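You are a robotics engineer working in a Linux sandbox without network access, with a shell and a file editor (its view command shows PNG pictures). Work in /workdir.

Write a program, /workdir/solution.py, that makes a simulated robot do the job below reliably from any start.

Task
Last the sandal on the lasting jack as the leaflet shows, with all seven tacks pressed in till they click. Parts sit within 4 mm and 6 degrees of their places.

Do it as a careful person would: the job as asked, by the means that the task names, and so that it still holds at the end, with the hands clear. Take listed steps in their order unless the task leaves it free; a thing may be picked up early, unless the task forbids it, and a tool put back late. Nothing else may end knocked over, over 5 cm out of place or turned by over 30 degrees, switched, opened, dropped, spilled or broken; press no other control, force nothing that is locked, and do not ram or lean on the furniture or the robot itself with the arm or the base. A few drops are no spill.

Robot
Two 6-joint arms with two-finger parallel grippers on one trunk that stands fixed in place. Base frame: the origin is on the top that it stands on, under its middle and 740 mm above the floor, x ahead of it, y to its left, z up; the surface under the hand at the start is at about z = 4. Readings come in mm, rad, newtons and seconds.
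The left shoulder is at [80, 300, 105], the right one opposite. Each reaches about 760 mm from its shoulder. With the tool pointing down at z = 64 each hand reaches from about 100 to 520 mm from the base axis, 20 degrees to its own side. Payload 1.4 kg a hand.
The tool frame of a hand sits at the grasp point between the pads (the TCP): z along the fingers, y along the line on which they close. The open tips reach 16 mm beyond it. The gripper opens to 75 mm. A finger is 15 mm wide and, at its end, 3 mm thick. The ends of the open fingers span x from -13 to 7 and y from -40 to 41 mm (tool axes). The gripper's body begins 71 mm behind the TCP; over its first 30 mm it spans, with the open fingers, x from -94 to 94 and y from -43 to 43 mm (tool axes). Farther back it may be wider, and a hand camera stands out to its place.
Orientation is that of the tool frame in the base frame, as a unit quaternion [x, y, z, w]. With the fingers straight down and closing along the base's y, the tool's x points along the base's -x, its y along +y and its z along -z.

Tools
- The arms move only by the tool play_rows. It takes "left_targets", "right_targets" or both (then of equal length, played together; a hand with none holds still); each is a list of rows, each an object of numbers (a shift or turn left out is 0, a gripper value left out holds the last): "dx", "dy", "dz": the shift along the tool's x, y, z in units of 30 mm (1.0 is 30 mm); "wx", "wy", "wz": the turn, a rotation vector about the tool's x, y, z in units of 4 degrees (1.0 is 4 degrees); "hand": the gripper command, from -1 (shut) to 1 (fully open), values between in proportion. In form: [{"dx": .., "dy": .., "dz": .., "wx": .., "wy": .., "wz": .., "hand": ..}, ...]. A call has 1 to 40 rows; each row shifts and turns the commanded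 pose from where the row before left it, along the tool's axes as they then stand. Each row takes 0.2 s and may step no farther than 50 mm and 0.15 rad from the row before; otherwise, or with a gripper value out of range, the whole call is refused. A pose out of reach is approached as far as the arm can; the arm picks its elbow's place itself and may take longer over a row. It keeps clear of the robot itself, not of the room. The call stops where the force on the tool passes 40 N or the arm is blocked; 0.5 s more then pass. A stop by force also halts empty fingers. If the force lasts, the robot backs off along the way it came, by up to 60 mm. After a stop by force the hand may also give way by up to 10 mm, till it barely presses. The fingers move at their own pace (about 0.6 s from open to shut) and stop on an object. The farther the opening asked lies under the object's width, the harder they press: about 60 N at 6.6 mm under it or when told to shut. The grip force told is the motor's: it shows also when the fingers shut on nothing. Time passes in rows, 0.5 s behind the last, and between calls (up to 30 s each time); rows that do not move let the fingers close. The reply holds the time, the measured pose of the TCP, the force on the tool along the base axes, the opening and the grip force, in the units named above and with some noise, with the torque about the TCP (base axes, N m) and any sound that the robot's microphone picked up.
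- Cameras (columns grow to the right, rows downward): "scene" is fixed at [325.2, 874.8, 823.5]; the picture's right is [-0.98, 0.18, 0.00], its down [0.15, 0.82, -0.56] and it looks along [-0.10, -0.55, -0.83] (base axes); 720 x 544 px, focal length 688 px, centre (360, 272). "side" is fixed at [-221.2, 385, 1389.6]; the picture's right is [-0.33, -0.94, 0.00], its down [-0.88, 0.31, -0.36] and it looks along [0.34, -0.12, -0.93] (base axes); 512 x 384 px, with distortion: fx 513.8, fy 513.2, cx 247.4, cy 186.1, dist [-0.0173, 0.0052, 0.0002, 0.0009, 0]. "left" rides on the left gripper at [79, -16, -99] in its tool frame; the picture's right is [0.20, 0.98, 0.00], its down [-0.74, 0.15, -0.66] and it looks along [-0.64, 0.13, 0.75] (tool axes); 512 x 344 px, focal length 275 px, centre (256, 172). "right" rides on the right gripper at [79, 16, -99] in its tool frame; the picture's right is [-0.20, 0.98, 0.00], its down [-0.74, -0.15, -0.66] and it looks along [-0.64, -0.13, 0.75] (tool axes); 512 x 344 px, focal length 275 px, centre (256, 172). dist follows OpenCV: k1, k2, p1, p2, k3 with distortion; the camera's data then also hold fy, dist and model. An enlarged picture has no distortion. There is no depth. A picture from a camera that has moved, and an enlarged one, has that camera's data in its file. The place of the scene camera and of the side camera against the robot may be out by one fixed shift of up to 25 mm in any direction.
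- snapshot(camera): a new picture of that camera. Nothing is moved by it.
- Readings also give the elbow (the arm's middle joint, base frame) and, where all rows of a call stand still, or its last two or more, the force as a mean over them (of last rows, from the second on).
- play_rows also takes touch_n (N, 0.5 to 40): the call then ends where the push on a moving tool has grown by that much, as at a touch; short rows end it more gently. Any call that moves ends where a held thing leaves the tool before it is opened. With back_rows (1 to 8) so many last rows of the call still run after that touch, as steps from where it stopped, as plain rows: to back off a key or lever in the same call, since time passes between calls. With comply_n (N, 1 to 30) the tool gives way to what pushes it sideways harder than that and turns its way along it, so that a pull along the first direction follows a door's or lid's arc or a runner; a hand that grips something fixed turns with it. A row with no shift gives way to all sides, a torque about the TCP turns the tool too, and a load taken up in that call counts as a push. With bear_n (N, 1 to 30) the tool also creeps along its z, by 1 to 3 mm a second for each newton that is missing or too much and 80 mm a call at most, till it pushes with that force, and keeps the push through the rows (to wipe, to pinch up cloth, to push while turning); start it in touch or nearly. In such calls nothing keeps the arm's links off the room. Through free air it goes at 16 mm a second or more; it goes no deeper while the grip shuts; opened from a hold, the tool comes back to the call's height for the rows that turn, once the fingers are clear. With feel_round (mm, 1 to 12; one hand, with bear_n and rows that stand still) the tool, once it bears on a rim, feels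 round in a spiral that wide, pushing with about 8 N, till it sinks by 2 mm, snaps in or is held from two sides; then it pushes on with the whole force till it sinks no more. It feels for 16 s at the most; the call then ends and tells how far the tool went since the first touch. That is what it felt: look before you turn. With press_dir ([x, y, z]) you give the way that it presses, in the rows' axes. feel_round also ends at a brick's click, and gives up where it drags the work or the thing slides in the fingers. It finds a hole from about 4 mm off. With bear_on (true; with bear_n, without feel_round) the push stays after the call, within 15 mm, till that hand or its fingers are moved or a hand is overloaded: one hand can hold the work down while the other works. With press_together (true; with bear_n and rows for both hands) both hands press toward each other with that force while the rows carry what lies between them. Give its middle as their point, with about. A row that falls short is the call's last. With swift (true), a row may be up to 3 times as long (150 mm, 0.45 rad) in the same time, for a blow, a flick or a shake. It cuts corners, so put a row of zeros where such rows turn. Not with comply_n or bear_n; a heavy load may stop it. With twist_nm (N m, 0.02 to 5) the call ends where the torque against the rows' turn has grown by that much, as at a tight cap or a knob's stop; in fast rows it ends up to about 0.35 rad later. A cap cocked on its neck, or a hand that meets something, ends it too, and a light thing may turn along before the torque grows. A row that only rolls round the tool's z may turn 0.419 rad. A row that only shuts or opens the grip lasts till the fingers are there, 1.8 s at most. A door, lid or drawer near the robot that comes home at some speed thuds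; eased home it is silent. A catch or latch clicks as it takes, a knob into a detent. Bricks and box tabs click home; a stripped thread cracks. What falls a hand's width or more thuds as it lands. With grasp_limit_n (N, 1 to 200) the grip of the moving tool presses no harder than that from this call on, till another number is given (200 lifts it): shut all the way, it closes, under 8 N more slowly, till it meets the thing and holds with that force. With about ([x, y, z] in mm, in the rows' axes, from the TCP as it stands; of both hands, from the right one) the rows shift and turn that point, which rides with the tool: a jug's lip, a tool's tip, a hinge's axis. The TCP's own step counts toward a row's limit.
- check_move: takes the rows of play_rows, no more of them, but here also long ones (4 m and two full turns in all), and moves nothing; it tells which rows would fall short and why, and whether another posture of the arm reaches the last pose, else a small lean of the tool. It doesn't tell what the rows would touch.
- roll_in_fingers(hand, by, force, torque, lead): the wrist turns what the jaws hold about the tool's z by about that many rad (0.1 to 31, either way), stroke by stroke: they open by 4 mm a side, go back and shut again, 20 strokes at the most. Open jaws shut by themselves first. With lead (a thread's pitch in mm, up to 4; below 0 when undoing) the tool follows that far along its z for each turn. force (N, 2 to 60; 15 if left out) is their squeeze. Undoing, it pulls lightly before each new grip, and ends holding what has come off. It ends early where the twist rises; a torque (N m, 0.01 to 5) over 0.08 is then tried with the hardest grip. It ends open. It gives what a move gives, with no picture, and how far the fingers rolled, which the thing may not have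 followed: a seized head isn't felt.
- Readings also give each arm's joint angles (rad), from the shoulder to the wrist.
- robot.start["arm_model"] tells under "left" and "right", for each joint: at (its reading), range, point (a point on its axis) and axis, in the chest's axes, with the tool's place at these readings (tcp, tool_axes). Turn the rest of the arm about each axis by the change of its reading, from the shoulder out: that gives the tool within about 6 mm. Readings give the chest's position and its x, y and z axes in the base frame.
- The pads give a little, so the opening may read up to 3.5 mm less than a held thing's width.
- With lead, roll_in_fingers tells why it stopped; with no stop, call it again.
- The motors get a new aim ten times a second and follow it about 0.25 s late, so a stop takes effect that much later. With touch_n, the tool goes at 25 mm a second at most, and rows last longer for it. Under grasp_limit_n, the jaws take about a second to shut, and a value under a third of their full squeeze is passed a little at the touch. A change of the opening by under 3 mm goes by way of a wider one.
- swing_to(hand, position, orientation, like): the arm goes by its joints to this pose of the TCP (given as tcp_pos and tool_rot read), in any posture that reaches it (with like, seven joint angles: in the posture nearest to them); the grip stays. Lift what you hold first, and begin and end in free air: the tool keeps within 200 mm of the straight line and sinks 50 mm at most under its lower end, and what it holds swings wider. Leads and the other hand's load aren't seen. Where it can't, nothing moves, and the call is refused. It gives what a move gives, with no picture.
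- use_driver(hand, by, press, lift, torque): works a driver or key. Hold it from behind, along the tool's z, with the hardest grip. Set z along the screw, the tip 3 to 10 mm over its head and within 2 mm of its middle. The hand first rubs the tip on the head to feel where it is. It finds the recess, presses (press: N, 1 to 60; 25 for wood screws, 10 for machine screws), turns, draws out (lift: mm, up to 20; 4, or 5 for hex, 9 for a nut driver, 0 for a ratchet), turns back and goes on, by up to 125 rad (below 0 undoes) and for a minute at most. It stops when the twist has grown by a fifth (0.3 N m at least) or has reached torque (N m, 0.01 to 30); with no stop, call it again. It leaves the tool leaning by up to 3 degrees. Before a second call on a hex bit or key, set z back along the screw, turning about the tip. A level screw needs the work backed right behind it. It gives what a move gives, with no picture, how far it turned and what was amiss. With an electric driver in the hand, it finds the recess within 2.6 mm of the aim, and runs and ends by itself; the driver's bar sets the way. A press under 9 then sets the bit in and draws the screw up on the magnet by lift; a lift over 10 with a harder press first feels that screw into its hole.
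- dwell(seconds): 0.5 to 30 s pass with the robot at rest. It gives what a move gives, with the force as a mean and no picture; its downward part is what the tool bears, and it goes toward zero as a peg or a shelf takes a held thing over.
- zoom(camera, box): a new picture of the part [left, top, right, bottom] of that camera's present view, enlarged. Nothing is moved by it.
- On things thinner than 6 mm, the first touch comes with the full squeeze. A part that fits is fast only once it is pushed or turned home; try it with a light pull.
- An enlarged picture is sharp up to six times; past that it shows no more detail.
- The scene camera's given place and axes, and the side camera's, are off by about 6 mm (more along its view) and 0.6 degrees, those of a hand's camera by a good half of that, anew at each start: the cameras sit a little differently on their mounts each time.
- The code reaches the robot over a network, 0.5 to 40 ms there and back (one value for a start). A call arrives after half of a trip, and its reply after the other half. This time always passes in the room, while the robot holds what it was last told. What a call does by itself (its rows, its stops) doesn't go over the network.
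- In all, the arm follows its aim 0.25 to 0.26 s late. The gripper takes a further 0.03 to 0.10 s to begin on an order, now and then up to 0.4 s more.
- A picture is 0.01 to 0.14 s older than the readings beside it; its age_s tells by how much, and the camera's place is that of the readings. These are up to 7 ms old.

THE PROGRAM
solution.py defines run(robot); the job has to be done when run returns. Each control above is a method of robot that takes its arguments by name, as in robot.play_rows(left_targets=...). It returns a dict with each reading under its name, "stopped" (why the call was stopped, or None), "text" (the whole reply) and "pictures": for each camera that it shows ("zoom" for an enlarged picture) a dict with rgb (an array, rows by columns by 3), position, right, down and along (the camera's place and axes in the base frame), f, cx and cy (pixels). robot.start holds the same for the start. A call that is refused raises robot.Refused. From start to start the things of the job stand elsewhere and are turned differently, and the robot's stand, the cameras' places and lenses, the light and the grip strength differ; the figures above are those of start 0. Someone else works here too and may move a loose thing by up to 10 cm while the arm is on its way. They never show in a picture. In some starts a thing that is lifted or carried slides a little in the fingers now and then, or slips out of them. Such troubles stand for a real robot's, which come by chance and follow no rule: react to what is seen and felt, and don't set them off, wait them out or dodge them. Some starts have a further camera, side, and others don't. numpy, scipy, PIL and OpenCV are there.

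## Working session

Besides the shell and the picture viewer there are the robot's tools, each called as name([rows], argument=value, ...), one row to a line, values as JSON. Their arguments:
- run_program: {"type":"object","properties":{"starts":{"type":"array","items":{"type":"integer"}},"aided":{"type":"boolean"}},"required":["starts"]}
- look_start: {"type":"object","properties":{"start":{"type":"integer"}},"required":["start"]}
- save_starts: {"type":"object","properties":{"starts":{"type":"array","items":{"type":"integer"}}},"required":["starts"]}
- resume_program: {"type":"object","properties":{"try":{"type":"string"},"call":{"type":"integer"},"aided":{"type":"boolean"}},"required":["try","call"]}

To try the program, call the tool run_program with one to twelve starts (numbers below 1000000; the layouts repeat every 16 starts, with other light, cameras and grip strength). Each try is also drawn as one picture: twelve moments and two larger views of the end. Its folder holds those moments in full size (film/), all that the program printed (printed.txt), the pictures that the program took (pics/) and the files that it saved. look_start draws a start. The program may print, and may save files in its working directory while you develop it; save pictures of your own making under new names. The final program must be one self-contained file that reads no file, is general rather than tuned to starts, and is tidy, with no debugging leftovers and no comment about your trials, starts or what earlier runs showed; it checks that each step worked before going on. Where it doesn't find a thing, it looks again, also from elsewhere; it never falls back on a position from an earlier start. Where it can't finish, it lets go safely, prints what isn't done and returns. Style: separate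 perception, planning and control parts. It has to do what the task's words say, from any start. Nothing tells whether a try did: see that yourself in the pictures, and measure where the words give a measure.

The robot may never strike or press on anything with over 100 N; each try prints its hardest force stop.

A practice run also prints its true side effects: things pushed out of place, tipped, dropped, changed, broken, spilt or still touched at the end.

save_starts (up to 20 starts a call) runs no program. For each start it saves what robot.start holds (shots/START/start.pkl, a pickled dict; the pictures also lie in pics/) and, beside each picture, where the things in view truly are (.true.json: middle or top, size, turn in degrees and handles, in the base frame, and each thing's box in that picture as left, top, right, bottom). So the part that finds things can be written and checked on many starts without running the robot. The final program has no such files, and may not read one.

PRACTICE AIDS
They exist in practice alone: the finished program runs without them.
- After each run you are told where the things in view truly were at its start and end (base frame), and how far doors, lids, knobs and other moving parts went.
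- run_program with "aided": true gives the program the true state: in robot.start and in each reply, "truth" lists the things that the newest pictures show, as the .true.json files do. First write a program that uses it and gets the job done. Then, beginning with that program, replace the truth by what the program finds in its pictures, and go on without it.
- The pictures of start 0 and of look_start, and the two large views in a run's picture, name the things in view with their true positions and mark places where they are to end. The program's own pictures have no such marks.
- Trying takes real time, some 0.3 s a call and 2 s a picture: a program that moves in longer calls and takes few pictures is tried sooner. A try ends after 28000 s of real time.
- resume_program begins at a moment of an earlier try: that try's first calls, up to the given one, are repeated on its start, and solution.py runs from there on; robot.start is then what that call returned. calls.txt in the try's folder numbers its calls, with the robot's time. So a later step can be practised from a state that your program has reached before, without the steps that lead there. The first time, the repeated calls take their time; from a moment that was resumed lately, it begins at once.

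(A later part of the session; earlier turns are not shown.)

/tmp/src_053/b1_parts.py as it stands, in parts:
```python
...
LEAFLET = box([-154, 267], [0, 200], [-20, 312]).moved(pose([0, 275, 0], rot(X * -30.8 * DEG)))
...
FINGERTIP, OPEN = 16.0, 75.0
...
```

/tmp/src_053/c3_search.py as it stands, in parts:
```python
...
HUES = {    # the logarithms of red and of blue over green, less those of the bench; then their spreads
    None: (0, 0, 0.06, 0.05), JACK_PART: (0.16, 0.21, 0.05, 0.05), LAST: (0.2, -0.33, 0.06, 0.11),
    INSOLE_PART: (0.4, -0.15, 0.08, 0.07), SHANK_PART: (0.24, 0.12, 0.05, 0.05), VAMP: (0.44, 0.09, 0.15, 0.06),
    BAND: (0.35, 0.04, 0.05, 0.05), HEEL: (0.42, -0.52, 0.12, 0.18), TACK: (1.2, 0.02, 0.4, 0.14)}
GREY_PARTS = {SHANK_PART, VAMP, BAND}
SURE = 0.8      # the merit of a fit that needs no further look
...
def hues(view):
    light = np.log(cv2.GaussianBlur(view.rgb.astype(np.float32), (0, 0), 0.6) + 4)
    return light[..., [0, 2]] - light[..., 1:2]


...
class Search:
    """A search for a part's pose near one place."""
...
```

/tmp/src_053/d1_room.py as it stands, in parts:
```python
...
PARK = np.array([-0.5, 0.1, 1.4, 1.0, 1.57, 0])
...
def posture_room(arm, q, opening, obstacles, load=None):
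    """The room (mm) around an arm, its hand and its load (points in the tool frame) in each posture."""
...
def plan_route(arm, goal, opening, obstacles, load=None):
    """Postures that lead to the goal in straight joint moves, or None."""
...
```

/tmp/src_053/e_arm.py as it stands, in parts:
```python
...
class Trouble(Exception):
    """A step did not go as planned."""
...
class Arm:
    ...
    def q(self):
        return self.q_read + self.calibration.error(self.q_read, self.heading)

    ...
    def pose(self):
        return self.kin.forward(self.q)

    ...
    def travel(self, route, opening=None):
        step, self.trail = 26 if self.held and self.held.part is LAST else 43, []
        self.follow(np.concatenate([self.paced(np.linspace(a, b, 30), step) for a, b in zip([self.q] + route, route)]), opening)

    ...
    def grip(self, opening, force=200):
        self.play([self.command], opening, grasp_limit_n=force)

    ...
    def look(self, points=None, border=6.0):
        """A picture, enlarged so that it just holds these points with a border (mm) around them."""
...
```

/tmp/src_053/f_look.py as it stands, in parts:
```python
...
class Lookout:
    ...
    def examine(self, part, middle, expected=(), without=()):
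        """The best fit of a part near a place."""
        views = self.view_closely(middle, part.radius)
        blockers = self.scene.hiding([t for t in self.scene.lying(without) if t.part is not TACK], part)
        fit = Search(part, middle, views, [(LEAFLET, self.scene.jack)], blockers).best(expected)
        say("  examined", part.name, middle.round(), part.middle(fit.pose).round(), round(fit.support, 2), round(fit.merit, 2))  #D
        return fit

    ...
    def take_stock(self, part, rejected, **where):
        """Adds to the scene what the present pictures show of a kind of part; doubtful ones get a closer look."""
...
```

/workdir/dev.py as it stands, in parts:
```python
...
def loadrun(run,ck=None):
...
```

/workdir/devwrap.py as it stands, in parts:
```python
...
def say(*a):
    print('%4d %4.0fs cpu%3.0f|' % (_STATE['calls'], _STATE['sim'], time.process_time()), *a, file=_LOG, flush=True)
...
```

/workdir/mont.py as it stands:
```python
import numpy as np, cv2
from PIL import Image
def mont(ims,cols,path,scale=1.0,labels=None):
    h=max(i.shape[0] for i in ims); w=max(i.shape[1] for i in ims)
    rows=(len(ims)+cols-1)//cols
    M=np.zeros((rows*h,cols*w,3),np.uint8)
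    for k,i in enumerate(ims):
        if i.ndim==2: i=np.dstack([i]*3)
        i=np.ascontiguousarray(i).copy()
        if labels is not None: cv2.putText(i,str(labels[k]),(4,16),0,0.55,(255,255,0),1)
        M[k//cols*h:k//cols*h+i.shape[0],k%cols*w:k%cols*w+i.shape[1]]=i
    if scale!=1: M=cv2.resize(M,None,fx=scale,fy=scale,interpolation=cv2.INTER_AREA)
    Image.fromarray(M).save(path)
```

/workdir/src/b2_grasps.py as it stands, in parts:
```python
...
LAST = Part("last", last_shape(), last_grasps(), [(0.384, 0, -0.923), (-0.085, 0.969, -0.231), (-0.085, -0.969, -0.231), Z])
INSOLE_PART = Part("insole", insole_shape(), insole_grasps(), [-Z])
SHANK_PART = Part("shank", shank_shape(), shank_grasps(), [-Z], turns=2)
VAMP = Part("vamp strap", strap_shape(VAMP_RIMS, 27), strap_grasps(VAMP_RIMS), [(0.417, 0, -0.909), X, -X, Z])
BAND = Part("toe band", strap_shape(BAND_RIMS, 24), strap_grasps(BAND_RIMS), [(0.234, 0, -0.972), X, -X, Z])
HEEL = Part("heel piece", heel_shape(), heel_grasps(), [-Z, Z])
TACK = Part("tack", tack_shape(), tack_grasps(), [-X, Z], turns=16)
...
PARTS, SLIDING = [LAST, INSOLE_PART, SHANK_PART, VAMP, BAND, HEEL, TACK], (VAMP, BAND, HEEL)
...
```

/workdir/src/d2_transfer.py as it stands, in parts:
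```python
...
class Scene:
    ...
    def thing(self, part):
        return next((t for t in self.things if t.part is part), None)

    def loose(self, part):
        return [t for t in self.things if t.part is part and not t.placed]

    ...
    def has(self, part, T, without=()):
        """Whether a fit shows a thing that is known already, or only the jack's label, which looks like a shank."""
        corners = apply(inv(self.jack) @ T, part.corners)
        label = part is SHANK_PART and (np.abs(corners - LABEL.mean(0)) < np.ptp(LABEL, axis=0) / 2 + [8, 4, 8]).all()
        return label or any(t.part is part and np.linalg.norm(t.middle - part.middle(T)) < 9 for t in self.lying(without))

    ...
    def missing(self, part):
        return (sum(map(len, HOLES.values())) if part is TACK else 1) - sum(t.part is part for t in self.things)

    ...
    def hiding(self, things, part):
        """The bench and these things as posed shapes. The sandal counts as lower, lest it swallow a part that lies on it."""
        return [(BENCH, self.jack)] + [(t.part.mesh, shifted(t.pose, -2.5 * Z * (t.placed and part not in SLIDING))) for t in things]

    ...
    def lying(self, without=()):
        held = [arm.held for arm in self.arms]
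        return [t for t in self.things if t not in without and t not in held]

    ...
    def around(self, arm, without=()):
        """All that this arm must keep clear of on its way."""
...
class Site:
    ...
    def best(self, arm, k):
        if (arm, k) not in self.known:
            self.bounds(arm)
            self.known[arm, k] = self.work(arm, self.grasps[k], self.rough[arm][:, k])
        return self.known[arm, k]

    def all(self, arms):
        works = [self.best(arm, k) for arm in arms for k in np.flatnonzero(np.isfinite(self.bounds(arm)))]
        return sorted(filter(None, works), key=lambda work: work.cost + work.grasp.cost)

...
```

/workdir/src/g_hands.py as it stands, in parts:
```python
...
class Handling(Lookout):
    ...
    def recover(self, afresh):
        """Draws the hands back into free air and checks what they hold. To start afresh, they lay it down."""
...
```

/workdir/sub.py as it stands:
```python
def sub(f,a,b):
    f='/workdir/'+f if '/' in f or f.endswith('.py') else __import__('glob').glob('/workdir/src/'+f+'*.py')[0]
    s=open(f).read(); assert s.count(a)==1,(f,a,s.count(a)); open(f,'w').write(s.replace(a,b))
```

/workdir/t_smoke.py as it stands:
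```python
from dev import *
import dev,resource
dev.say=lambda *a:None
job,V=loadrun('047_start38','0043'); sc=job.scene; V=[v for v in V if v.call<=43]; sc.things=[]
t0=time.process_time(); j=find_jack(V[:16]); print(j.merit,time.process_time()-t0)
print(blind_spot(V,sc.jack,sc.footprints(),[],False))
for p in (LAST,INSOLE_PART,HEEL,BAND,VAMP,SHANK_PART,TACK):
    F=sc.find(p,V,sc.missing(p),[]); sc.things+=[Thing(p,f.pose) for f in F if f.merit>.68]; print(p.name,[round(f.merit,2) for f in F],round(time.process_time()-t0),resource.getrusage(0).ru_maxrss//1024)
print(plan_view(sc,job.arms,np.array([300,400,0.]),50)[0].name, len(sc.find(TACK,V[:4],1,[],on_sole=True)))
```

View /tmp/a.png

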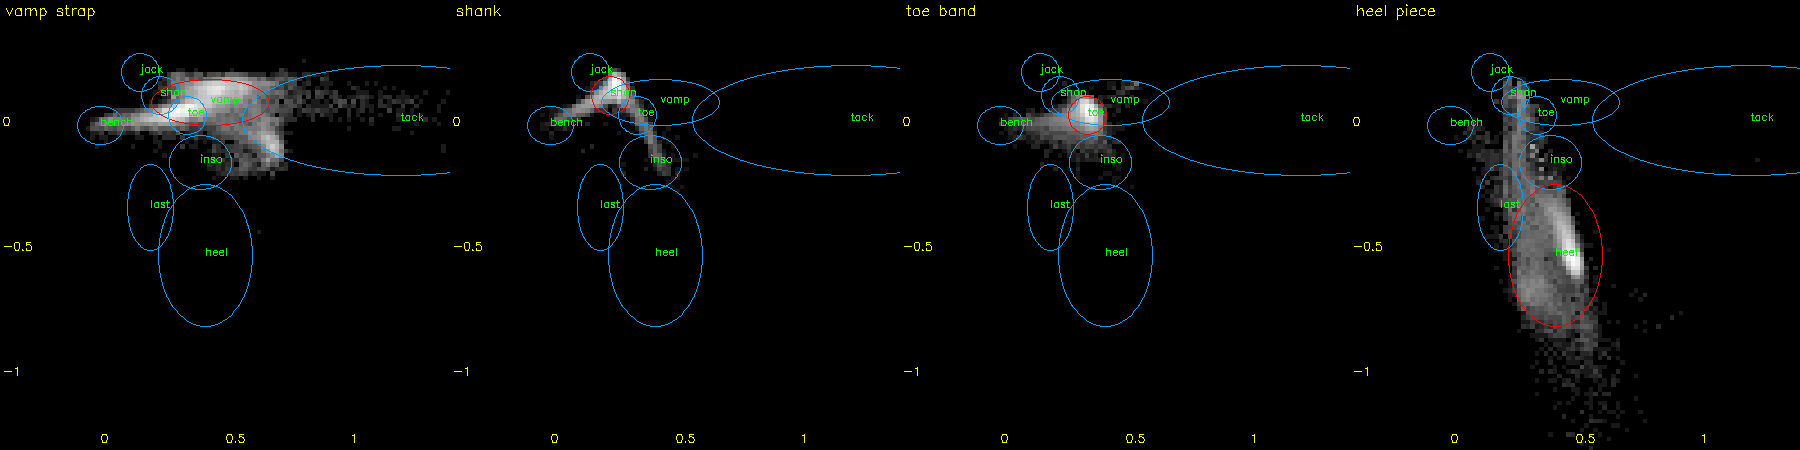

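```bash
cd /workdir && python - <<'E'
from sub import sub
sub('c3_','''    INSOLE_PART: (0.4, -0.15, 0.08, 0.07), SHANK_PART: (0.24, 0.12, 0.05, 0.05), VAMP: (0.44, 0.09, 0.15, 0.06),
    BAND: (0.35, 0.04, 0.05, 0.05), HEEL: (0.42, -0.52, 0.12, 0.18), TACK: (1.2, 0.02, 0.4, 0.14)}
''','''    INSOLE_PART: (0.4, -0.15, 0.08, 0.07), SHANK_PART: (0.24, 0.12, 0.05, 0.05), BAND: (0.35, 0.04, 0.05, 0.05),
    HEEL: (0.42, -0.52, 0.12, 0.18), TACK: (1.2, 0.02, 0.4, 0.14),
    VAMP: [(0.44, 0.09, 0.15, 0.06), (0.66, -0.05, 0.055, 0.07)]}       # where it mirrors the insole, it looks orange
''')
sub('c3_','''    hue = np.float32(HUES[part])
    off = (((hues(view) - np.float32(view.calibration.bench_hue) - hue[:2]) / hue[2:]) ** 2).sum(2)
    return 1 / (1 + (off / 2.5) ** 2)
''','''    shown = hues(view) - np.float32(view.calibration.bench_hue)
    off = np.min([(((shown - hue[:2]) / hue[2:]) ** 2).sum(2) for hue in np.float32(HUES[part]).reshape(-1, 4)], 0)
    return 1 / (1 + (off / 2.5) ** 2)
''')
sub('f_','''    def take_stock(self, part, rejected, **where):
        """Adds to the scene what the present pictures show of a kind of part; doubtful ones get a closer look."""
        for fit in self.scene.find(part, self.views, self.scene.missing(part), rejected, **where):
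            middle = part.middle(fit.pose)
            if 0.42 < fit.merit < SURE:
                fit = self.examine(part, middle, [fit.pose])
            if fit.merit > 0.68 and not self.scene.has(part, fit.pose):
''','''    def take_stock(self, part, rejected, everywhere=False, on_sole=False):
        """Adds to the scene what the present pictures show of a kind of part; doubtful ones get a closer look."""
        doubt = 0.15 * (everywhere and part in GREY_PARTS)
        for fit in self.scene.find(part, self.views, self.scene.missing(part), rejected, everywhere, on_sole):
            middle = part.middle(fit.pose)
            if 0.42 < fit.merit < SURE + doubt:
                fit = self.examine(part, middle, [fit.pose])
            if fit.merit > 0.68 + doubt and not self.scene.has(part, fit.pose):
''')
sub('f_','''        self.sought = 0     # how many of the lost things have been searched for
''','''        self.sought = 0     # the scene's upheavals at the time of the last search
''')
sub('f_','''collections.defaultdict(list), [], len(self.scene.lost)''','''collections.defaultdict(list), [], self.scene.upheavals''')
sub('f_','''            if at_hand and (attempt >= 2 or not any(self.scene.missing(part) > 0 for part in PARTS)):''','''            if at_hand and (attempt >= 2 or self.scene.complete):''')
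sub('h_','''        elif not (standing or self.scene.loose(needed)) or len(self.scene.lost) > self.sought:''','''        elif not (standing or self.scene.loose(needed)) or not self.scene.complete and self.scene.upheavals > self.sought:''')
sub('d2_','''    def find(self, part, views, count, rejected, everywhere=False, on_sole=False):''','''    @property
    def complete(self):
        return all(self.missing(part) <= 0 for part in PARTS)

    @property
    def upheavals(self):
        """How often a thing was lost, or a large one taken from the bench, which may have hidden another."""
        return len(self.lost) + sum(t.placed and t.part in (LAST, INSOLE_PART) for t in self.things)

    def find(self, part, views, count, rejected, everywhere, on_sole):''')
E
grep -n "scene.find(\|\.find(" src/*.py t_*.py devscene.py | head; python - <<'E'
from dev import *
job,V=loadrun('053_start71','0068')
s=job.scene; s.things=[t for t in s.things if t.part is not SHANK_PART]
for c in (42,46):
    vs=[v for v in V if v.call<=c]
    for f in s.find(VAMP,vs,1,[],False,False): print(c,VAMP.middle(f.pose),f.support,f.merit)
vs=[v for v in V if v.call in(44,46)]
f=Search(VAMP,np.array([351,-186,17.]),vs,[(LEAFLET,s.jack)],s.hiding([t for t in s.lying() if t.part is not TACK],VAMP)).best(); print(f.support,f.merit)
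E
grep -h "STEP\|TROUBLE\|TEXT\|LAY\|ASIDE\|HAND\|PICK\|RAKE\|LOST" runs/053_start71/log.txt | sed -n 8,40p | cut -c1-170
```

```text
src/f_look.py:117:        for fit in self.scene.find(part, self.views, self.scene.missing(part), rejected, everywhere, on_sole):
t_smoke.py:8:    F=sc.find(p,V,sc.missing(p),[]); sc.things+=[Thing(p,f.pose) for f in F if f.merit>.68]; print(p.name,[round(f.merit,2) for f in F],round(time.process_time()-t0),resource.getrusage(0).ru_maxrss//1024)
t_smoke.py:9:print(plan_view(sc,job.arms,np.array([300,400,0.]),50)[0].name, len(sc.find(TACK,V[:4],1,[],on_sole=True)))
  found vamp strap [ 335. -195.    7.] [ 351. -187.   16.] 0.78 0.75
  found vamp strap [ 349. -156.   17.] [ 351. -187.   17.] 0.78 0.75
  found vamp strap [ 357. -230.    7.] [ 352. -186.   15.] 0.81 0.75
  found vamp strap [550. 201.  32.] [630. 249.  93.] 0.25 0.21
42 [ 350.94 -186.97   16.07] 0.7800283213194668 0.7526492770251094
  found vamp strap [ 335. -192.    7.] [ 352. -187.   15.] 0.79 0.74
  found vamp strap [ 349. -153.   17.] [ 352. -187.   15.] 0.77 0.74
  found vamp strap [ 357. -227.   12.] [ 353. -186.   15.] 0.79 0.73
  found vamp strap [550. 201.  32.] [630. 249.  93.] 0.25 0.21
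46 [ 351.76 -187.2    15.18] 0.7885895138458845 0.7436338048653242
0.7810468716739035 0.6939112801669455
  93  260s cpu 91| TROUBLE the shank is not where it was
  93  260s cpu 91| STEP last None 0
 142  408s cpu139| STEP last None 0
 142  408s cpu140| STEP last None 0
 142  408s cpu143| PICK last left width 34.7 open 41.7 cost 8.62+3.84 [ 0.38 -0.49 -0.78]
 155  428s cpu144| HAND OVER last [341.1  100.66 404.85]
 194  481s cpu147| STEP insole None 0
 195  486s cpu148| PICK insole right width 52.2 open 64.2 cost 0.50+2.40 [ 0.04  0.71 -0.7 ]
 197  490s cpu148| PICK insole right width 52.2 open 64.2 cost 0.50+2.18 [ 0.04  0.51 -0.86]
 214  510s cpu150| TROUBLE the insole is not held as it should be
 218  518s cpu150| STEP insole None 1
 218  518s cpu152| PICK insole right width 52.2 open 59.2 cost 1.49+3.90 [-0.05  0.7  -0.71]
 220  526s cpu155| PICK insole right width 53.3 open 75.0 cost 0.13+3.99 [-0.04  0.5  -0.86]
 237  556s cpu158| TROUBLE the insole is not held as it should be
 241  562s cpu158| STEP insole None 2
 245  577s cpu170| RAKE insole right [ 367. -140.   13.] [  0. -85.   0.] [371. -23.  17.] [-0.19  0.5  -0.84] [-0.96  0.09  0.26] 0.11391081568187582
 256  608s cpu172| TROUBLE no hand can get at the insole
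 260  614s cpu172| STEP insole None 3
 260  614s cpu177| PICK insole right width 52.7 open 64.7 cost 1.61+7.10 [ 0.02 -0.25 -0.97]
 267  628s cpu177| TROUBLE the right hand is held up
 272  636s cpu177| STEP insole None 4
 272  636s cpu180| PICK insole right width 52.7 open 64.7 cost 1.52+5.50 [ 0.   -0.24 -0.97]
 285  655s cpu180| TEXT ['stopped in row 4 (right hand): the held thing left the tool; the commanded pose is now the measured one']
 285  655s cpu180| TROUBLE the right arm was stopped: stopped in row 4 (right hand): the held thing left the tool; the commanded pose is now the measured one
 286  657s cpu180| LOST insole
 290  664s cpu180| STEP insole None 5
 332  782s cpu219| STEP insole None 5
 332  782s cpu221| PICK insole right width 53.8 open 60.8 cost 1.55+3.86 [-0.04 -0.02 -1.  ]
 350  814s cpu223| TROUBLE the insole is not held as it should be
 354  820s cpu223| STEP insole None 6
 358  832s cpu232| RAKE insole right [ 351. -200.    1.] [ 22. -13.   0.] [ 320. -178.   17.] [-0.35  0.28 -0.89] [-0.93 -0.02  0.36] 0.4027229277687984
 369  857s cpu234| TROUBLE no hand can get at the insole
 373  862s cpu234| STEP insole None 7
```

```bash
cd /workdir && grep -H "examined" runs/04[5-9]_*/log.txt runs/05*/log.txt | sed 's/runs\///; s/\/log.txt//' | awk '{m=$NF; s=$(NF-1); if (m>0.45 && m<0.76) print}' | sed 's/ *[0-9]*s cpu *[0-9]*|//' | cut -c1-150
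```

```text
047_start32:  67   examined tack [152. 204.   7.] [151. 203.   5.] 0.88 0.67
047_start35:  46   examined shank [ 442. -191.   17.] [ 442. -190.   16.] 0.94 0.65
047_start35:  56   examined shank [ 443. -191.   15.] [ 442. -191.   16.] 0.91 0.59
047_start38:  59   examined insole [ 413. -133.   16.] [ 413. -134.   16.] 0.87 0.74
047_start44:  47   examined vamp strap [ 542. -265.   27.] [ 548. -282.   43.] 0.53 0.5
047_start44:  55   examined vamp strap [163. -82.  14.] [164. -81.  11.] 0.81 0.73
047_start44: 145   examined tack [383. 179.  13.] [384. 179.  13.] 0.81 0.74
047_start46:  47   examined vamp strap [  89. -168.   10.] [  89. -165.    9.] 0.91 0.73
047_start46:  52   examined shank [ 447. -214.   14.] [ 447. -215.   11.] 0.97 0.64
047_start46:  62   examined shank [ 447. -214.   13.] [ 448. -217.   14.] 0.99 0.6
049_start32:  69   examined tack [152. 203.   5.] [153. 203.   5.] 0.83 0.66
049_start34: 444   examined vamp strap [278. -60. 113.] [277. -58. 113.] 0.97 0.68
049_start35:  47   examined shank [ 442. -191.   16.] [ 442. -190.   16.] 0.95 0.7
049_start35: 691   examined shank [288.  -2. 137.] [278.  -0. 139.] 0.64 0.5
049_start35:1186   examined tack [ 305. -101.  151.] [308. -99. 150.] 0.63 0.58
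049_start36:  45   examined tack [193. 418.  21.] [199. 414.   5.] 0.64 0.65
049_start36: 277   examined shank [260.  96. 141.] [261.  97. 140.] 0.83 0.75
049_start36: 301   examined shank [260.  96. 142.] [260.  98. 142.] 0.82 0.74
049_start36: 309   examined shank [260.  98. 142.] [259.  98. 140.] 0.78 0.72
049_start44:  46   examined vamp strap [ 544. -283.   30.] [ 556. -292.   22.] 0.62 0.65
049_start44: 734   examined tack [386. 188.   5.] [382. 180.  13.] 0.81 0.73
050_start53: 280   examined vamp strap [  70. -157.   19.] [  71. -158.   17.] 0.82 0.75
050_start55:  46   examined vamp strap [ 353. -186.   16.] [ 354. -186.   15.] 0.9 0.69
050_start55:  67   examined shank [274.  40.  42.] [273.  40.  46.] 1.0 0.58
050_start56: 210   examined shank [241.  42.  10.] [240.  40.  10.] 0.64 0.67
050_start57:  69   examined shank [364. -75.  -1.] [364. -74.  -1.] 0.88 0.63
050_start58: 293   examined shank [373.  18.   1.] [375.  73.   2.] 0.94 0.73
050_start59:  46   examined vamp strap [359. -87.  18.] [361. -88.  14.] 0.75 0.65
050_start59:  61   examined vamp strap [360. -87.  16.] [360. -85.  15.] 0.8 0.71
050_start59: 742   examined heel piece [ 75. -32.  16.] [ 75. -32.  16.] 0.83 0.75
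050_start62:  52   examined shank [ 447. -216.   12.] [ 448. -215.    9.] 0.99 0.59
050_start62:  61   examined shank [ 445. -215.   14.] [ 445. -214.   13.] 1.0 0.58
050_start62: 508   examined toe band [290. -97. 120.] [288. -97. 120.] 0.95 0.68
050_start62: 657   examined toe band [286. -97. 121.] [ 288. -100.  120.] 0.96 0.75
050_start63:  50   examined vamp strap [ 140. -112.   13.] [ 138. -110.   10.] 0.75 0.71
050_start63:  54   examined shank [ 396. -142.   15.] [ 395. -140.   15.] 0.89 0.71
052_start55:  46   examined vamp strap [ 352. -186.   15.] [ 353. -185.   15.] 0.89 0.68
052_start55:  67   examined shank [25. 27. 25.] [27.  5. 33.] 0.45 0.49
052_start64:  67   examined tack [152. 203.   7.] [152. 204.   5.] 0.8 0.66
052_start65:  54   examined vamp strap [ 276. -285.   20.] [ 277. -285.   19.] 0.81 0.7
052_start67:  47   examined shank [ 443. -191.   15.] [ 442. -192.   16.] 0.93 0.69
052_start76:  49   examined vamp strap [ 543. -269.   29.] [ 555. -292.   23.] 0.54 0.59
052_start77: 214   examined vamp strap [182. 176.  17.] [123. 150.  12.] 0.72 0.51
052_start77: 240   examined vamp strap [540. 273.  55.] [536. 259.  25.] 0.62 0.51
053_start69: 108   examined tack [239. -95.   3.] [238. -94.   4.] 0.73 0.72
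053_start70: 249   examined vamp strap [ 481. -167.   20.] [ 477. -182.   14.] 0.83 0.74
053_start71:  46   examined vamp strap [ 351. -186.   17.] [ 353. -186.   15.] 0.78 0.56
053_start71:  93   examined shank [227.  47.  15.] [236.  31.  10.] 0.74 0.69
053_start71: 237   examined insole [ 391. -138.   18.] [ 364. -137.   14.] 0.8 0.7
053_start71: 311   examined vamp strap [ 329. -169.   12.] [ 330. -169.   12.] 0.85 0.63
053_start71: 470   examined vamp strap [ 334. -169.   10.] [ 335. -170.   11.] 0.85 0.64
053_start71: 534   examined vamp strap [ 335. -172.   11.] [ 338. -171.   11.] 0.8 0.57
053_start74: 571   examined tack [457. 163.   7.] [459. 163.   4.] 0.84 0.72
053_start78:  53   examined shank [ 447. -217.   13.] [ 445. -214.   13.] 0.96 0.57
053_start78: 211   examined shank [ 311. -104.  138.] [ 310. -103.  136.] 0.81 0.73
053_start78: 267   examined vamp strap [ 161. -224.    9.] [ 163. -224.    8.] 0.73 0.66
053_start78: 316   examined vamp strap [ 164. -229.   10.] [ 161. -226.    8.] 0.79 0.72
053_start80:  51   examined tack [151. 204.   6.] [151. 204.   7.] 0.84 0.5
053_start92:  46   examined vamp strap [ 543. -260.   27.] [ 557. -280.   14.] 0.67 0.62
053_start92:1052   examined tack [152.  -1.  14.] [154. -11.  14.] 0.86 0.75
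```

```bash
cd /workdir && python - <<'E'
from sub import sub
sub('c3_','''def distinct(part, poses, count):''','''def convincing(part, fit, doubt=0.0):
    """Whether a search has found the part. The curved outlines of the straps and the heel piece are seldom matched by chance."""
    return fit.merit > doubt + (0.58 if part in SLIDING and fit.support > 0.76 else 0.68)


def distinct(part, poses, count):''')
sub('f_','''            if fit.merit > 0.68 + doubt and not''','''            if convincing(part, fit, doubt) and not''')
sub('g_','''        if fit.merit > 0.68 and not self.scene.has(thing.part''','''        if convincing(thing.part, fit) and not self.scene.has(thing.part''')
E
sed -i 's/sc.find(p,V,sc.missing(p),\[\])/sc.find(p,V,sc.missing(p),[],False,False)/; s/sc.find(TACK,V\[:4\],1,\[\],on_sole=True)/sc.find(TACK,V[:4],1,[],False,True)/' t_smoke.py
for r in 69 78; do echo == $r; grep -h "STEP\|TROUBLE\|TEXT\|ASIDE\|HAND\|RAKE\|LOST" runs/053_start$r/log.txt | grep -v "heard: snap" | cut -c1-150 | sed 's/ *cpu *[0-9]*|/|/'; done
```

```text
== 69
  36   57s| STEP last None 0
  71  204s| STEP last None 0
  71  204s| SET ASIDE tack
  77  235s| TROUBLE the tack is not where it was
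  77  235s| STEP last None 0
  77  235s| SET ASIDE tack
  83  270s| TROUBLE the tack is not where it was
  83  270s| STEP last None 0
  83  270s| SET ASIDE tack
  83  270s| SET ASIDE toe band
 108  338s| TROUBLE the tack is not where it was
 108  338s| STEP last None 0
 108  338s| STEP last None 0
 124  359s| TROUBLE the last is not held as it should be
 124  359s| STEP last None 1
 137  383s| HAND OVER last [217.37 122.82 197.44]
 175  439s| STEP insole None 0
 216  488s| STEP shank None 0
 245  527s| STEP vamp strap None 0
 268  574s| STEP vamp strap None 0
 268  574s| SET ASIDE toe band
 327  679s| STEP vamp strap None 1
 349  708s| STEP vamp strap (140, -27) 0
 388  777s| STEP vamp strap (140, 27) 0
 395  817s| TROUBLE the tack is not where it was
 399  823s| STEP vamp strap (140, 27) 1
 419  869s| STEP vamp strap (140, 27) 1
 427  903s| TROUBLE the tack is not where it was
 431  909s| STEP vamp strap (140, 27) 2
 451  961s| STEP vamp strap (140, 27) 2
 497 1036s| STEP vamp strap (140, 27) 3
 504 1054s| STEP toe band None 0
 570 1155s| STEP toe band None 1
 596 1188s| STEP toe band (185, -24) 0
 609 1242s| TEXT ['stopped in row 9 (left hand): the held thing left the tool; the commanded pose is now the measured one']
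 609 1242s| TROUBLE the left arm was stopped: stopped in row 9 (left hand): the held thing left the tool; the commanded pose is now the measure
 609 1242s| LOST tack
 613 1250s| STEP toe band (185, -24) 1
 636 1314s| STEP toe band (185, -24) 1
 691 1421s| STEP toe band (185, -24) 2
 699 1438s| STEP toe band (185, 24) 0
 754 1532s| STEP heel piece None 0
 761 1557s| RAKE heel piece left [ 59. 138.  14.] [50.  0.  0.] [  0. 138.  16.] [ 0.14 -0.08 -0.99] [ 0.25  0.97 -0.04] 0.4873482832130207
 778 1581s| TROUBLE no hand can get at the heel piece
 782 1594s| STEP heel piece None 1
 849 1681s| STEP heel piece (34, -16) 0
 917 1776s| STEP heel piece (34, 16) 0
 989 1884s| STEP heel piece (210, 0) 0
 994 1926s| RAKE tack right [238. -95.   4.] [-43. -74.   0.] [246. -71.  16.] [ 0.56 -0.24 -0.8 ] [-0.76 -0.54 -0.37] 0.13657038323017953
 999 1945s| TROUBLE the right arm finds no free route
 999 1945s| TROUBLE the right arm finds no free route
 999 1945s| TROUBLE the right arm finds no free route
 999 1945s| TROUBLE the right arm finds no free route
1004 1960s| STEP heel piece (210, 0) 1
1010 1996s| TROUBLE the tack is not where it was
1014 2003s| STEP heel piece (210, 0) 2
1029 2042s| STEP heel piece (210, 0) 2
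== 78
  36   58s| STEP last None 0
  70  188s| STEP last None 0
  70  188s| SET ASIDE toe band
  89  214s| STEP last None 0
 123  255s| STEP insole None 0
 176  326s| STEP shank None 0
 211  412s| STEP shank None 0
 235  440s| STEP vamp strap None 0
 243  465s| TROUBLE the vamp strap is not where it was
 247  477s| STEP vamp strap None 1
 307  680s| TROUBLE no vamp strap is to be seen
 311  687s| STEP vamp strap None 1
 316  709s| STEP vamp strap None 1
 334  729s| HAND OVER vamp strap [387.9  -45.36 255.31]
 366  771s| STEP vamp strap None 2
 393  802s| STEP vamp strap (140, -27) 0
 421  847s| STEP vamp strap (140, 27) 0
 496  939s| STEP vamp strap (140, 27) 1
 511  970s| STEP toe band None 0
 539 1007s| STEP toe band None 1
 567 1039s| STEP toe band (185, -24) 0
 607 1101s| STEP toe band (185, -24) 1
 616 1122s| STEP toe band (185, 24) 0
 677 1191s| STEP heel piece None 0
 738 1268s| STEP heel piece (34, -16) 0
 775 1317s| STEP heel piece (34, 16) 0
 841 1405s| STEP heel piece (210, 0) 0
 887 1476s| STEP heel piece (210, 0) 1
```

```bash
cd /workdir && ./seg 053_start69 71 108 | cut -c1-170 | grep -v "found\|blind"; echo; ./seg 053_start69 388 399 | cut -c1-170;  ./seg 053_start69 419 431 | cut -c1-170 | grep -v "found\|blind"; echo; ./seg 053_start69 989 1014 | cut -c1-170 | grep -v "found\|blind\|audit\|inspected"
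```

```text
 71| examined vamp strap [72 -242 31] [75 -242 32] 0.38 0.35
 71| THING last [334 -12 28] tilt 70 
 71| THING insole [408 -151 15] tilt 4 
 71| THING heel piece [58 138 15] tilt 1 
 71| THING toe band [149 -131 14] tilt 12 
 71| THING shank [134 40 0] tilt 0 
 71| THING tack [379 209 6] tilt 90 
 71| THING tack [168 98 5] tilt 88 
 71| THING tack [306 298 6] tilt 90 
 71| THING tack [237 -95 5] tilt 90 
 71| THING tack [447 -0 6] tilt 90 
 71| THING tack [478 273 4] tilt 90 
 71| THING tack [345 217 6] tilt 90 
 71| STEP last None 0
 71| SET ASIDE tack
 71| PICK tack left width 11.9 open 35.9 cost 3.39+2.01 [-0.01 -0 -1]
 73| refit tack 0 0 [0 0 0] [-0 0 0] [0 -0 -0]
 77| examined tack [237 -95 5] [238 -95 5] 0.87 0.89
 77| TROUBLE the tack is not where it was
 77| STEP last None 0
 77| SET ASIDE tack
 77| PICK tack left width 2.6 open 26.6 cost 3.42+3.02 [-0.01 0 -1]
 79| refit tack 0 0 [0 0 0] [0 0 0] [-0 0 -0]
 83| examined tack [238 -95 5] [239 -95 3] 0.8 0.84
 83| TROUBLE the tack is not where it was
 83| STEP last None 0
 83| SET ASIDE tack
 83| SET ASIDE toe band
 84| PICK toe band right width 22 open 46 cost 0.00+0.00 [0.21 -0.04 -0.98]
 86| refit toe band 0.93 0.8 [0.9 -0.2 0.4] [-1 -0 0.2] [0.2 -0.1 0.2]
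 88| refit toe band 0.93 1.63 [-0.1 0.1 -0.2] [0.1 -0.1 -0.2] [0.1 -0 -0]
 91| shut toe band 21.6 21.5 for 22 [-0.6 -0.6 0.7] [-0 -0.6 0.3]
 93| in hand toe band 0.9 0.76 [0.5 1.3 0.1] [0.8 2.1 0.3]
 93| LAY toe band [129.47 -82.3 32.71]
 101| refit toe band 0.91 0.73 [-3.4 -1.4 0.2] [2.9 1.3 1] [0.1 -1.1 0.6]
 102| PICK tack left width 2.6 open 26.6 cost 3.48+4.52 [0 0.01 -1]
 104| refit tack 0 0 [0 0 0] [0 0 -0] [0 -0 -0]
 108| examined tack [239 -95 3] [238 -94 4] 0.73 0.72
 108| TROUBLE the tack is not where it was
 108| STEP last None 0
 108| STEP last None 0
 108| PICK last left width 55.9 open 67.9 cost 1.38+2.64 [-0.06 -0.43 -0.9]

 388| inspected 0.62 1.97 | 0.84 0.95 w0.84 [140.1 -25.8 4.8] [-0.4 0.1 -135.2]
 388| verdict [0.1 1.2 0.6] True
 388| STEP vamp strap (140, 27) 0
 388| tack costs [8.6, None, 1.8, None, 1.8, None]
 389| PICK tack right width 11.9 open 35.9 cost 0.19+1.02 [0.28 0.61 -0.74]
 391| refit tack 0.06 1 [3.4 4.6 -0.1] [-0.1 -1.2 -5.6] [-1.3 -0.3 0]
 395| examined tack [447 -0 6] [435 -3 7] 0.05 -0.56
 395| TROUBLE the tack is not where it was
 399| audit 0.77 [-0.6 0.4 1.8] [0.2 -0.4 -0.6] [0 -1.9 -0.3] [-0 -0.1 -0.5]
 399| inspected 0.76 1.59 | 0.88 1.98 w0.85 [86.6 0.3 4.5] [-1.6 -0.4 -0.2]
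 399| audit shank 0.55 (0.74, 0.74)
 399| STEP vamp strap (140, 27) 1
 399| blind spot [195 288 2] 0.94
 419| THING last [266 -29 102] tilt 0 placed
 419| THING insole [266 -29 136] tilt 0 placed
 419| THING heel piece [58 138 15] tilt 1 
 419| THING toe band [135 -34 15] tilt 12 
 419| THING shank [266 -2 138] tilt 0 placed
 419| THING tack [379 209 6] tilt 90 
 419| THING tack [168 98 5] tilt 88 
 419| THING tack [306 298 6] tilt 90 
 419| THING tack [238 -94 4] tilt 90 
 419| THING tack [238 -55 138] tilt 0 placed
 419| THING tack [345 217 6] tilt 90 
 419| THING vamp strap [266 -55 112] tilt 0 placed
 419| THING tack [509 -34 7] tilt 90 
 419| STEP vamp strap (140, 27) 1
 419| tack costs [8.6, None, 1.8, None, None, 2.6]
 420| PICK tack left width 11.9 open 35.9 cost 0.19+1.02 [0.57 -0.35 -0.74]
 422| refit tack 0.14 1 [1.5 -5.6 -1.6] [-1.5 -4 -4.2] [1.1 0.1 0]
 427| examined tack [306 298 6] [308 285 6] 0.04 -0.57
 427| TROUBLE the tack is not where it was
 431| audit 0.77 [-0.8 -0.1 3.1] [0.9 0.8 -0.1] [-0.9 -2.2 2.6] [1 0.7 -0.5]
 431| inspected 0.76 1.68 | 0.86 1.99 w0.81 [86.5 0.6 3] [-2.7 0.5 0.2]
 431| audit shank 0.55 (1.02, 0.53)
 431| STEP vamp strap (140, 27) 2

 989| verdict [-0.2 -0.1 -0.1] True
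 989| STEP heel piece (210, 0) 0
 989| tack costs [None]
 994| examined tack [238 -94 4] [238 -95 4] 0.93 0.95
 994| RAKE tack right [238 -95 4] [-43 -74 0] [246 -71 16] [0.56 -0.24 -0.8] [-0.76 -0.54 -0.37] 0.13
 999| TROUBLE the right arm finds no free route
 999| TROUBLE the right arm finds no free route
 999| TROUBLE the right arm finds no free route
 999| TROUBLE the right arm finds no free route
1004| STEP heel piece (210, 0) 1
1004| tack costs [None]
1004| PICK tack right width 26 open 33 cost 1.05+6.02 [0.02 -0.03 -1]
1006| refit tack 0.05 1 [-3.1 5.5 -0.5] [-2.9 -5.5 -0.9] [-7.4 3.2 -0]
1010| examined tack [198 -164 4] [194 -148 8] 0.27 -0.22
1010| TROUBLE the tack is not where it was
1014| STEP heel piece (210, 0) 2
```

```bash
cd /workdir && ./seg 053_start78 235 320 | cut -c1-170 | grep -v "blind\|audit\|inspected" | awk '!/found/ || $NF>0.5'; grep -h "found vamp" runs/053_start78/log.txt | head -3
```

```text
 235| verdict (0.79, 0.64) (0.79, 0.76)
 235| STEP vamp strap None 0
 235| verdict [235 65.6]
 237| may reach left [90 -139 28] True
 237| PICK vamp strap left width 2.2 open 26.2 cost 0.00+0.04 [0.04 -0.4 -0.92]
 239| refit vamp strap 0.14 0.97 [3.6 3.5 -2] [2.3 1.1 -3.2] [5.9 0.5 -0.1]
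 243| examined vamp strap [92 -166 11] [88 -231 28] 0.2 0.11
 243| TROUBLE the vamp strap is not where it was
 247| STEP vamp strap None 1
 262| found vamp strap [196 -237 17] [161 -224 9] 0.75 0.56
 267| examined vamp strap [161 -224 9] [163 -224 8] 0.73 0.66
 271| found vamp strap [193 -228 12] [162 -225 8] 0.73 0.66
 271| found vamp strap [159 -202 7] [161 -224 9] 0.72 0.59
 286| found vamp strap [193 -225 12] [163 -226 9] 0.75 0.65
 286| found vamp strap [156 -205 12] [161 -224 9] 0.74 0.62
 291| found vamp strap [193 -228 12] [163 -225 9] 0.75 0.68
 291| found vamp strap [159 -202 12] [161 -224 9] 0.72 0.6
 307| TROUBLE no vamp strap is to be seen
 311| STEP vamp strap None 1
 311| found vamp strap [196 -237 12] [164 -229 10] 0.76 0.57
 316| examined vamp strap [164 -229 10] [161 -226 8] 0.79 0.72
 316| THING last [284 -28 103] tilt 0 placed
 316| THING insole [284 -28 137] tilt 0 placed
 316| THING heel piece [136 67 14] tilt 3 
 316| THING toe band [175 -98 15] tilt 13 
 316| THING tack [192 66 4] tilt 90 
 316| THING tack [351 -56 4] tilt 89 
 316| THING tack [377 27 3] tilt 90 
 316| THING tack [155 -18 7] tilt 90 
 316| THING tack [137 229 5] tilt 90 
 316| THING tack [97 -50 7] tilt 89 
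 316| THING tack [330 262 4] tilt 89 
 316| THING shank [283 -1 139] tilt 0 placed
 316| THING vamp strap [161 -226 8] tilt 91 
 316| STEP vamp strap None 1
 316| verdict [233.9 66.3]
 316| PICK vamp strap left width 4.2 open 28.2 cost 0.00+0.82 [0.4 -0.57 -0.72]
 318| refit vamp strap 0.64 0.49 [0.6 0.4 0.9] [-0.9 0.7 -0.5] [-0.2 -0.1 -0.4]
 320| refit vamp strap 0.7 1.37 [-0.6 0.1 -0.4] [0.3 -0.6 -0.1] [-0 -0.1 -0]
  42   91s cpu 22|   found vamp strap [  54. -165.    2.] [  92. -169.   20.] 0.67 0.62
  42   91s cpu 24|   found vamp strap [  92. -149.   32.] [  90. -169.   13.] 0.76 0.71
  42   91s cpu 26|   found vamp strap [ 448. -215.   12.] [ 441. -223.   17.] 0.36 0.11
```

```bash
cd /workdir && sed -i 's/part in SLIDING and fit.support > 0.76 else 0.68/part in SLIDING and fit.support > 0.71 else 0.68/' src/c3_search.py && sed -n '/^def posture_room/,$p' src/d1_room.py; ls runs/053_start69/ck | tail -8; sed -n 995,1006p runs/053_start69/calls.txt | cut -c1-200
```

```text
def posture_room(arm, q, opening, obstacles, load=None):
    """The room (mm) around an arm, its hand and its load (points in the tool frame) in each posture."""
    links, tools, wrist = link_balls(arm, q)
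    outer = np.r_[arm.balls[:13], FINGER_BALLS + [0, 0, 0, opening / 4]]
    rooms = [obstacles.hand_room(tools, opening, arm.balls),
             obstacles.ball_room(links[:, 3:], LINK_RADII[3:] + 6).min(1),
             np.linalg.norm((wrist - arm.kin.base)[:, :2], axis=1) - 60]
    if load is not None:
        rooms.append(obstacles.ball_room(carried(tools, load), 2.0).min(1))
        outer = np.r_[outer, np.c_[load[::6], np.full(len(load[::6]), 12)]]
    apart = np.linalg.norm(carried(tools, outer[:, :3])[:, :, None] - links[:, None, :11], axis=3)
    rooms.append((apart - outer[:, 3:] - LINK_RADII[:11]).min((1, 2)) + 6)
    return np.min(rooms, 0)


@functools.lru_cache(16)
def finger_cloud(opening):
    return fingers(opening).surface(4)


def ball_cloud(centres, radii):
    index = np.arange(70) + 0.5
    height, angle = 1 - index / 35, index * 2.39996
    sphere = np.c_[np.sqrt(1 - height ** 2)[:, None] * np.c_[np.cos(angle), np.sin(angle)], height]
    return (centres[:, None] + radii[:, None, None] * sphere).reshape(-1, 3)


def hand_clouds(arm, tool, opening):
    return [(apply(tool, finger_cloud(2 * round(opening / 2))), 4.5),
            (ball_cloud(apply(tool, arm.balls[:, :3]), arm.balls[:, 3]), 7.0)]


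def arm_clouds(arm, q, opening):
    links, tool, _ = link_balls(arm, q)
    return hand_clouds(arm, tool, opening) + [(ball_cloud(links, LINK_RADII), 12.0)]


@functools.lru_cache(1)
def furniture_clouds():
    return [(JACK.surface(3.5), 1.5), (STAND.surface(5), 2.5), (joined([box(*rack) for rack in RACKS]).surface(6), 3.5),
            (LEAFLET.surface(18), 9.0), (NEXT_KIT.surface(9), 5.0),
            (joined([box(*block) for block in NEIGHBOURS]).surface(28), 14.0)]


def robot_shape(arms):
    """The arms' feet and the trunk."""
    feet = [box([x - 38, x + 38], [y - 102, y + 102], [0, 4]) + turned(x, y, [(0, 42), (130, 42)])
            for x, y, _ in (arm.kin.base for arm in arms)]
    return joined(feet + [turned(0, 0, [(0, 54), (90, 54), (120, 26)] + [(z, 26) for z in range(200, 760, 110)])])


def joint_span(a, b):
    """About how far (mm) the hand travels between two postures."""
    return np.linalg.norm((a - b) * [450, 420, 380, 240, 220, 130], axis=-1)


def plan_route(arm, goal, opening, obstacles, load=None):
    """Postures that lead to the goal in straight joint moves, or None."""
    start = arm.q

    def room(q):
        return posture_room(arm, q, opening, obstacles, load)

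    ends = room(np.array([start, goal]))

    def clear(q):
        need = np.minimum(ends[0] + 0.08 * joint_span(q, start), ends[1] + 0.08 * joint_span(q, goal))
        return room(q) >= np.minimum(need, 13) - 1.5

    @functools.lru_cache(None)
    def passable(i, j):
        q = np.linspace(nodes[i], nodes[j], int(joint_span(nodes[i], nodes[j]) / 13) + 3)[1:-1]
        return all(clear(part).all() for part in (q[::4], np.delete(q, slice(None, None, 4), 0)) if len(part))

    nodes = np.array([start, goal])
    if passable(0, 1):
        return [goal]
    tools = arm.kin.forward(nodes)
    backed = [shifted(T, way * by) for T in tools for way in (Z, -T[:3, 2]) for by in (25, 60, 120, 200)]
    fresh = np.r_[arm.kin.inverse(np.array(backed)), [[q[0], -0.05, 1.3, 0.95, 1.57, q[5]] for q in nodes]]
    for count, spread in ((30, 0.25), (60, 0.5), (120, 0.8)):
        between = start + CHANCE.uniform(0, 1, (count, 1)) * (goal - start) + CHANCE.normal(0, spread, (count, 6))
        fresh = np.r_[fresh, between + [0, -0.2, -0.1, 0, 0, 0]]
        fresh = fresh[arm.margin(fresh) > LEAST_MARGIN]
        nodes, fresh = np.r_[nodes, fresh[clear(fresh)] if len(fresh) else fresh], fresh[:0]
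        costs = joint_span(nodes[:, None], nodes) + 80
        for _ in range(2 * count):
            before = dijkstra(costs, indices=0, return_predecessors=True)[1]
            if before[1] < 0:
                break
            path = [1]
            while path[0] != 0:
                path.insert(0, before[path[0]])
            blocked = next((edge for edge in zip(path, path[1:]) if not passable(*sorted(edge))), None)
            if blocked is None:
                return list(nodes[path[1:]])
            costs[blocked], costs[blocked[::-1]] = 0, 0
    return None
0952.pkl
0989.pkl
0999.pkl
1010.pkl
1029.pkl
1058.pkl
1096.pkl
1097.pkl
995 1936.1 s play_rows
996 1938.2 s play_rows
997 1939.5 s play_rows
998 1943.6 s play_rows
999 1945.2 s play_rows
1000 1946.9 s check_move
1001 1954.4 s play_rows
1002 1954.4 s zoom
1003 1959.8 s play_rows
1004 1959.8 s zoom
1005 1989.0 s play_rows
1006 1989.0 s zoom
```

```bash
cd /workdir && python - <<'E'
from dev import *
job,V=loadrun('053_start69','0999')
s=job.scene; a=job.arms[1]
print(a.q,a.pose[:3,3],a.opening,a.trail, job.arms[0].parked)
ob=s.around(a)
for op in (a.opening,20,OPEN):
    print(op,posture_room(a,a.q[None],op,ob), [bool(plan_route(a,PARK,op,ob)) for _ in range(3)])
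E
sed -n '/def travel/,/def /p;/def back_out/,/def /p' src/e_arm.py
```

```text
[ 1.48  0.11  2.27  0.99  2.19 -0.56] [ 190.72 -127.72   46.49] 0.0 [] True
0.0 [6.01] [True, True, True]
20 [6.01] [True, True, True]
75.0 [5.89] [False, False, False]
    def travel(self, route, opening=None):
        step, self.trail = 26 if self.held and self.held.part is LAST else 43, []
        self.follow(np.concatenate([self.paced(np.linspace(a, b, 30), step) for a, b in zip([self.q] + route, route)]), opening)

    def line(self, poses, step):
    def back_out(self, step=8):
        """Goes back, without the loops, along the straight moves made since the tool was last in free air."""
        poses, k = [self.pose], len(self.trail)
        while k > 0:
            k = next((n for n in range(k) if gap(self.trail[n], poses[-1])[0] < 9), k - 1)
            poses.append(self.trail[k])
        if len(poses) > 1:
            self.move(poses[1:], step, free=False)
        self.trail = []

    def settle(self, T, point=(0, 0, 8), within=0.5, along=Z, tries=8, free=True):
```

```bash
cd /workdir && python - <<'E'
from sub import sub
sub('f_','''        route = free and plan_route(arm, q, max(arm.opening, opening or 0), self.scene.around(arm), load)
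        if not route:
            arm.barred += [q] * (q is not PARK)
            raise Trouble(f"the {arm.name} arm finds no free route")
        arm.travel(route, opening)
''','''        around = self.scene.around(arm)
        if route := free and plan_route(arm, q, max(arm.opening, opening or 0), around, load):
            arm.travel(route, opening)
        elif route := free and opening and plan_route(arm, q, arm.opening, around, load):
            arm.travel(route)
            arm.grip(opening)
        else:
            arm.barred += [q] * (q is not PARK)
            raise Trouble(f"the {arm.name} arm finds no free route")
''')
sub('h_','''            except (Trouble, self.robot.Refused) as trouble:
                say("TROUBLE", trouble)  #D
''','''            except Exception as trouble:
                say("TROUBLE", trouble if isinstance(trouble, Trouble) else "BUG " + __import__("traceback").format_exc())  #D
''')
sub('h_','''    except (Trouble, robot.Refused) as trouble:
        left''','''    except Exception as trouble:
        left''')
sub('h_','''        with contextlib.suppress(Trouble):
            self.recover(afresh=True)
        for arm in self.arms + self.arms:
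            if not arm.parked:
                with contextlib.suppress(Trouble):''','''        with contextlib.suppress(Exception):
            self.recover(afresh=True)
        for arm in self.arms + self.arms:
            if not arm.parked:
                with contextlib.suppress(Exception):''')
E
sed -n '/def grip/,/def /p' src/e_arm.py; sed -n '/^def run(/,$p' devwrap.py; python t_smoke.py | tail -9; python build.py
```

```text
    def grip(self, opening, force=200):
        self.play([self.command], opening, grasp_limit_n=force)

    def touch_down(self, direction, expected, most=8.0):
def run(robot):
    robot = _Proxy(robot); _STATE['truth'] = _STATE['truth0'] = robot.start.get('truth')
    job = restore(robot, pickle.load(open(RESUME, 'rb'))) if RESUME else Job(robot)
    try:
        main(job)
    except Trouble as t:
        say('GAVE UP',t); print('GAVE UP',t); checkpoint(job, 'gave up'); job.withdraw()
    except BaseException:
        say(traceback.format_exc()); print(traceback.format_exc()[-300:])
    checkpoint(job, 'end'); say('real', time.time() - _T0)

def report(job):
    for t in job.scene.things: say('   THING', t.part.name, t.middle.round(), 'tilt', round(math.degrees(math.acos(np.clip(t.pose[2, 2], -1, 1)))), 'placed' * bool(t.placed))
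(array([ 148.53, -290.17,    2.  ]), np.float64(0.4080709192521402))
last [np.float64(1.03)] 10 248
insole [np.float64(1.03)] 14 271
heel piece [np.float64(0.92)] 16 293
toe band [np.float64(0.99)] 18 298
vamp strap [np.float64(0.84)] 29 308
shank [np.float64(0.84)] 31 309
tack [np.float64(1.02), np.float64(1.02), np.float64(1.01), np.float64(0.99), np.float64(0.95), np.float64(0.83), np.float64(0.82)] 37 309
left 1
3627 lines
```

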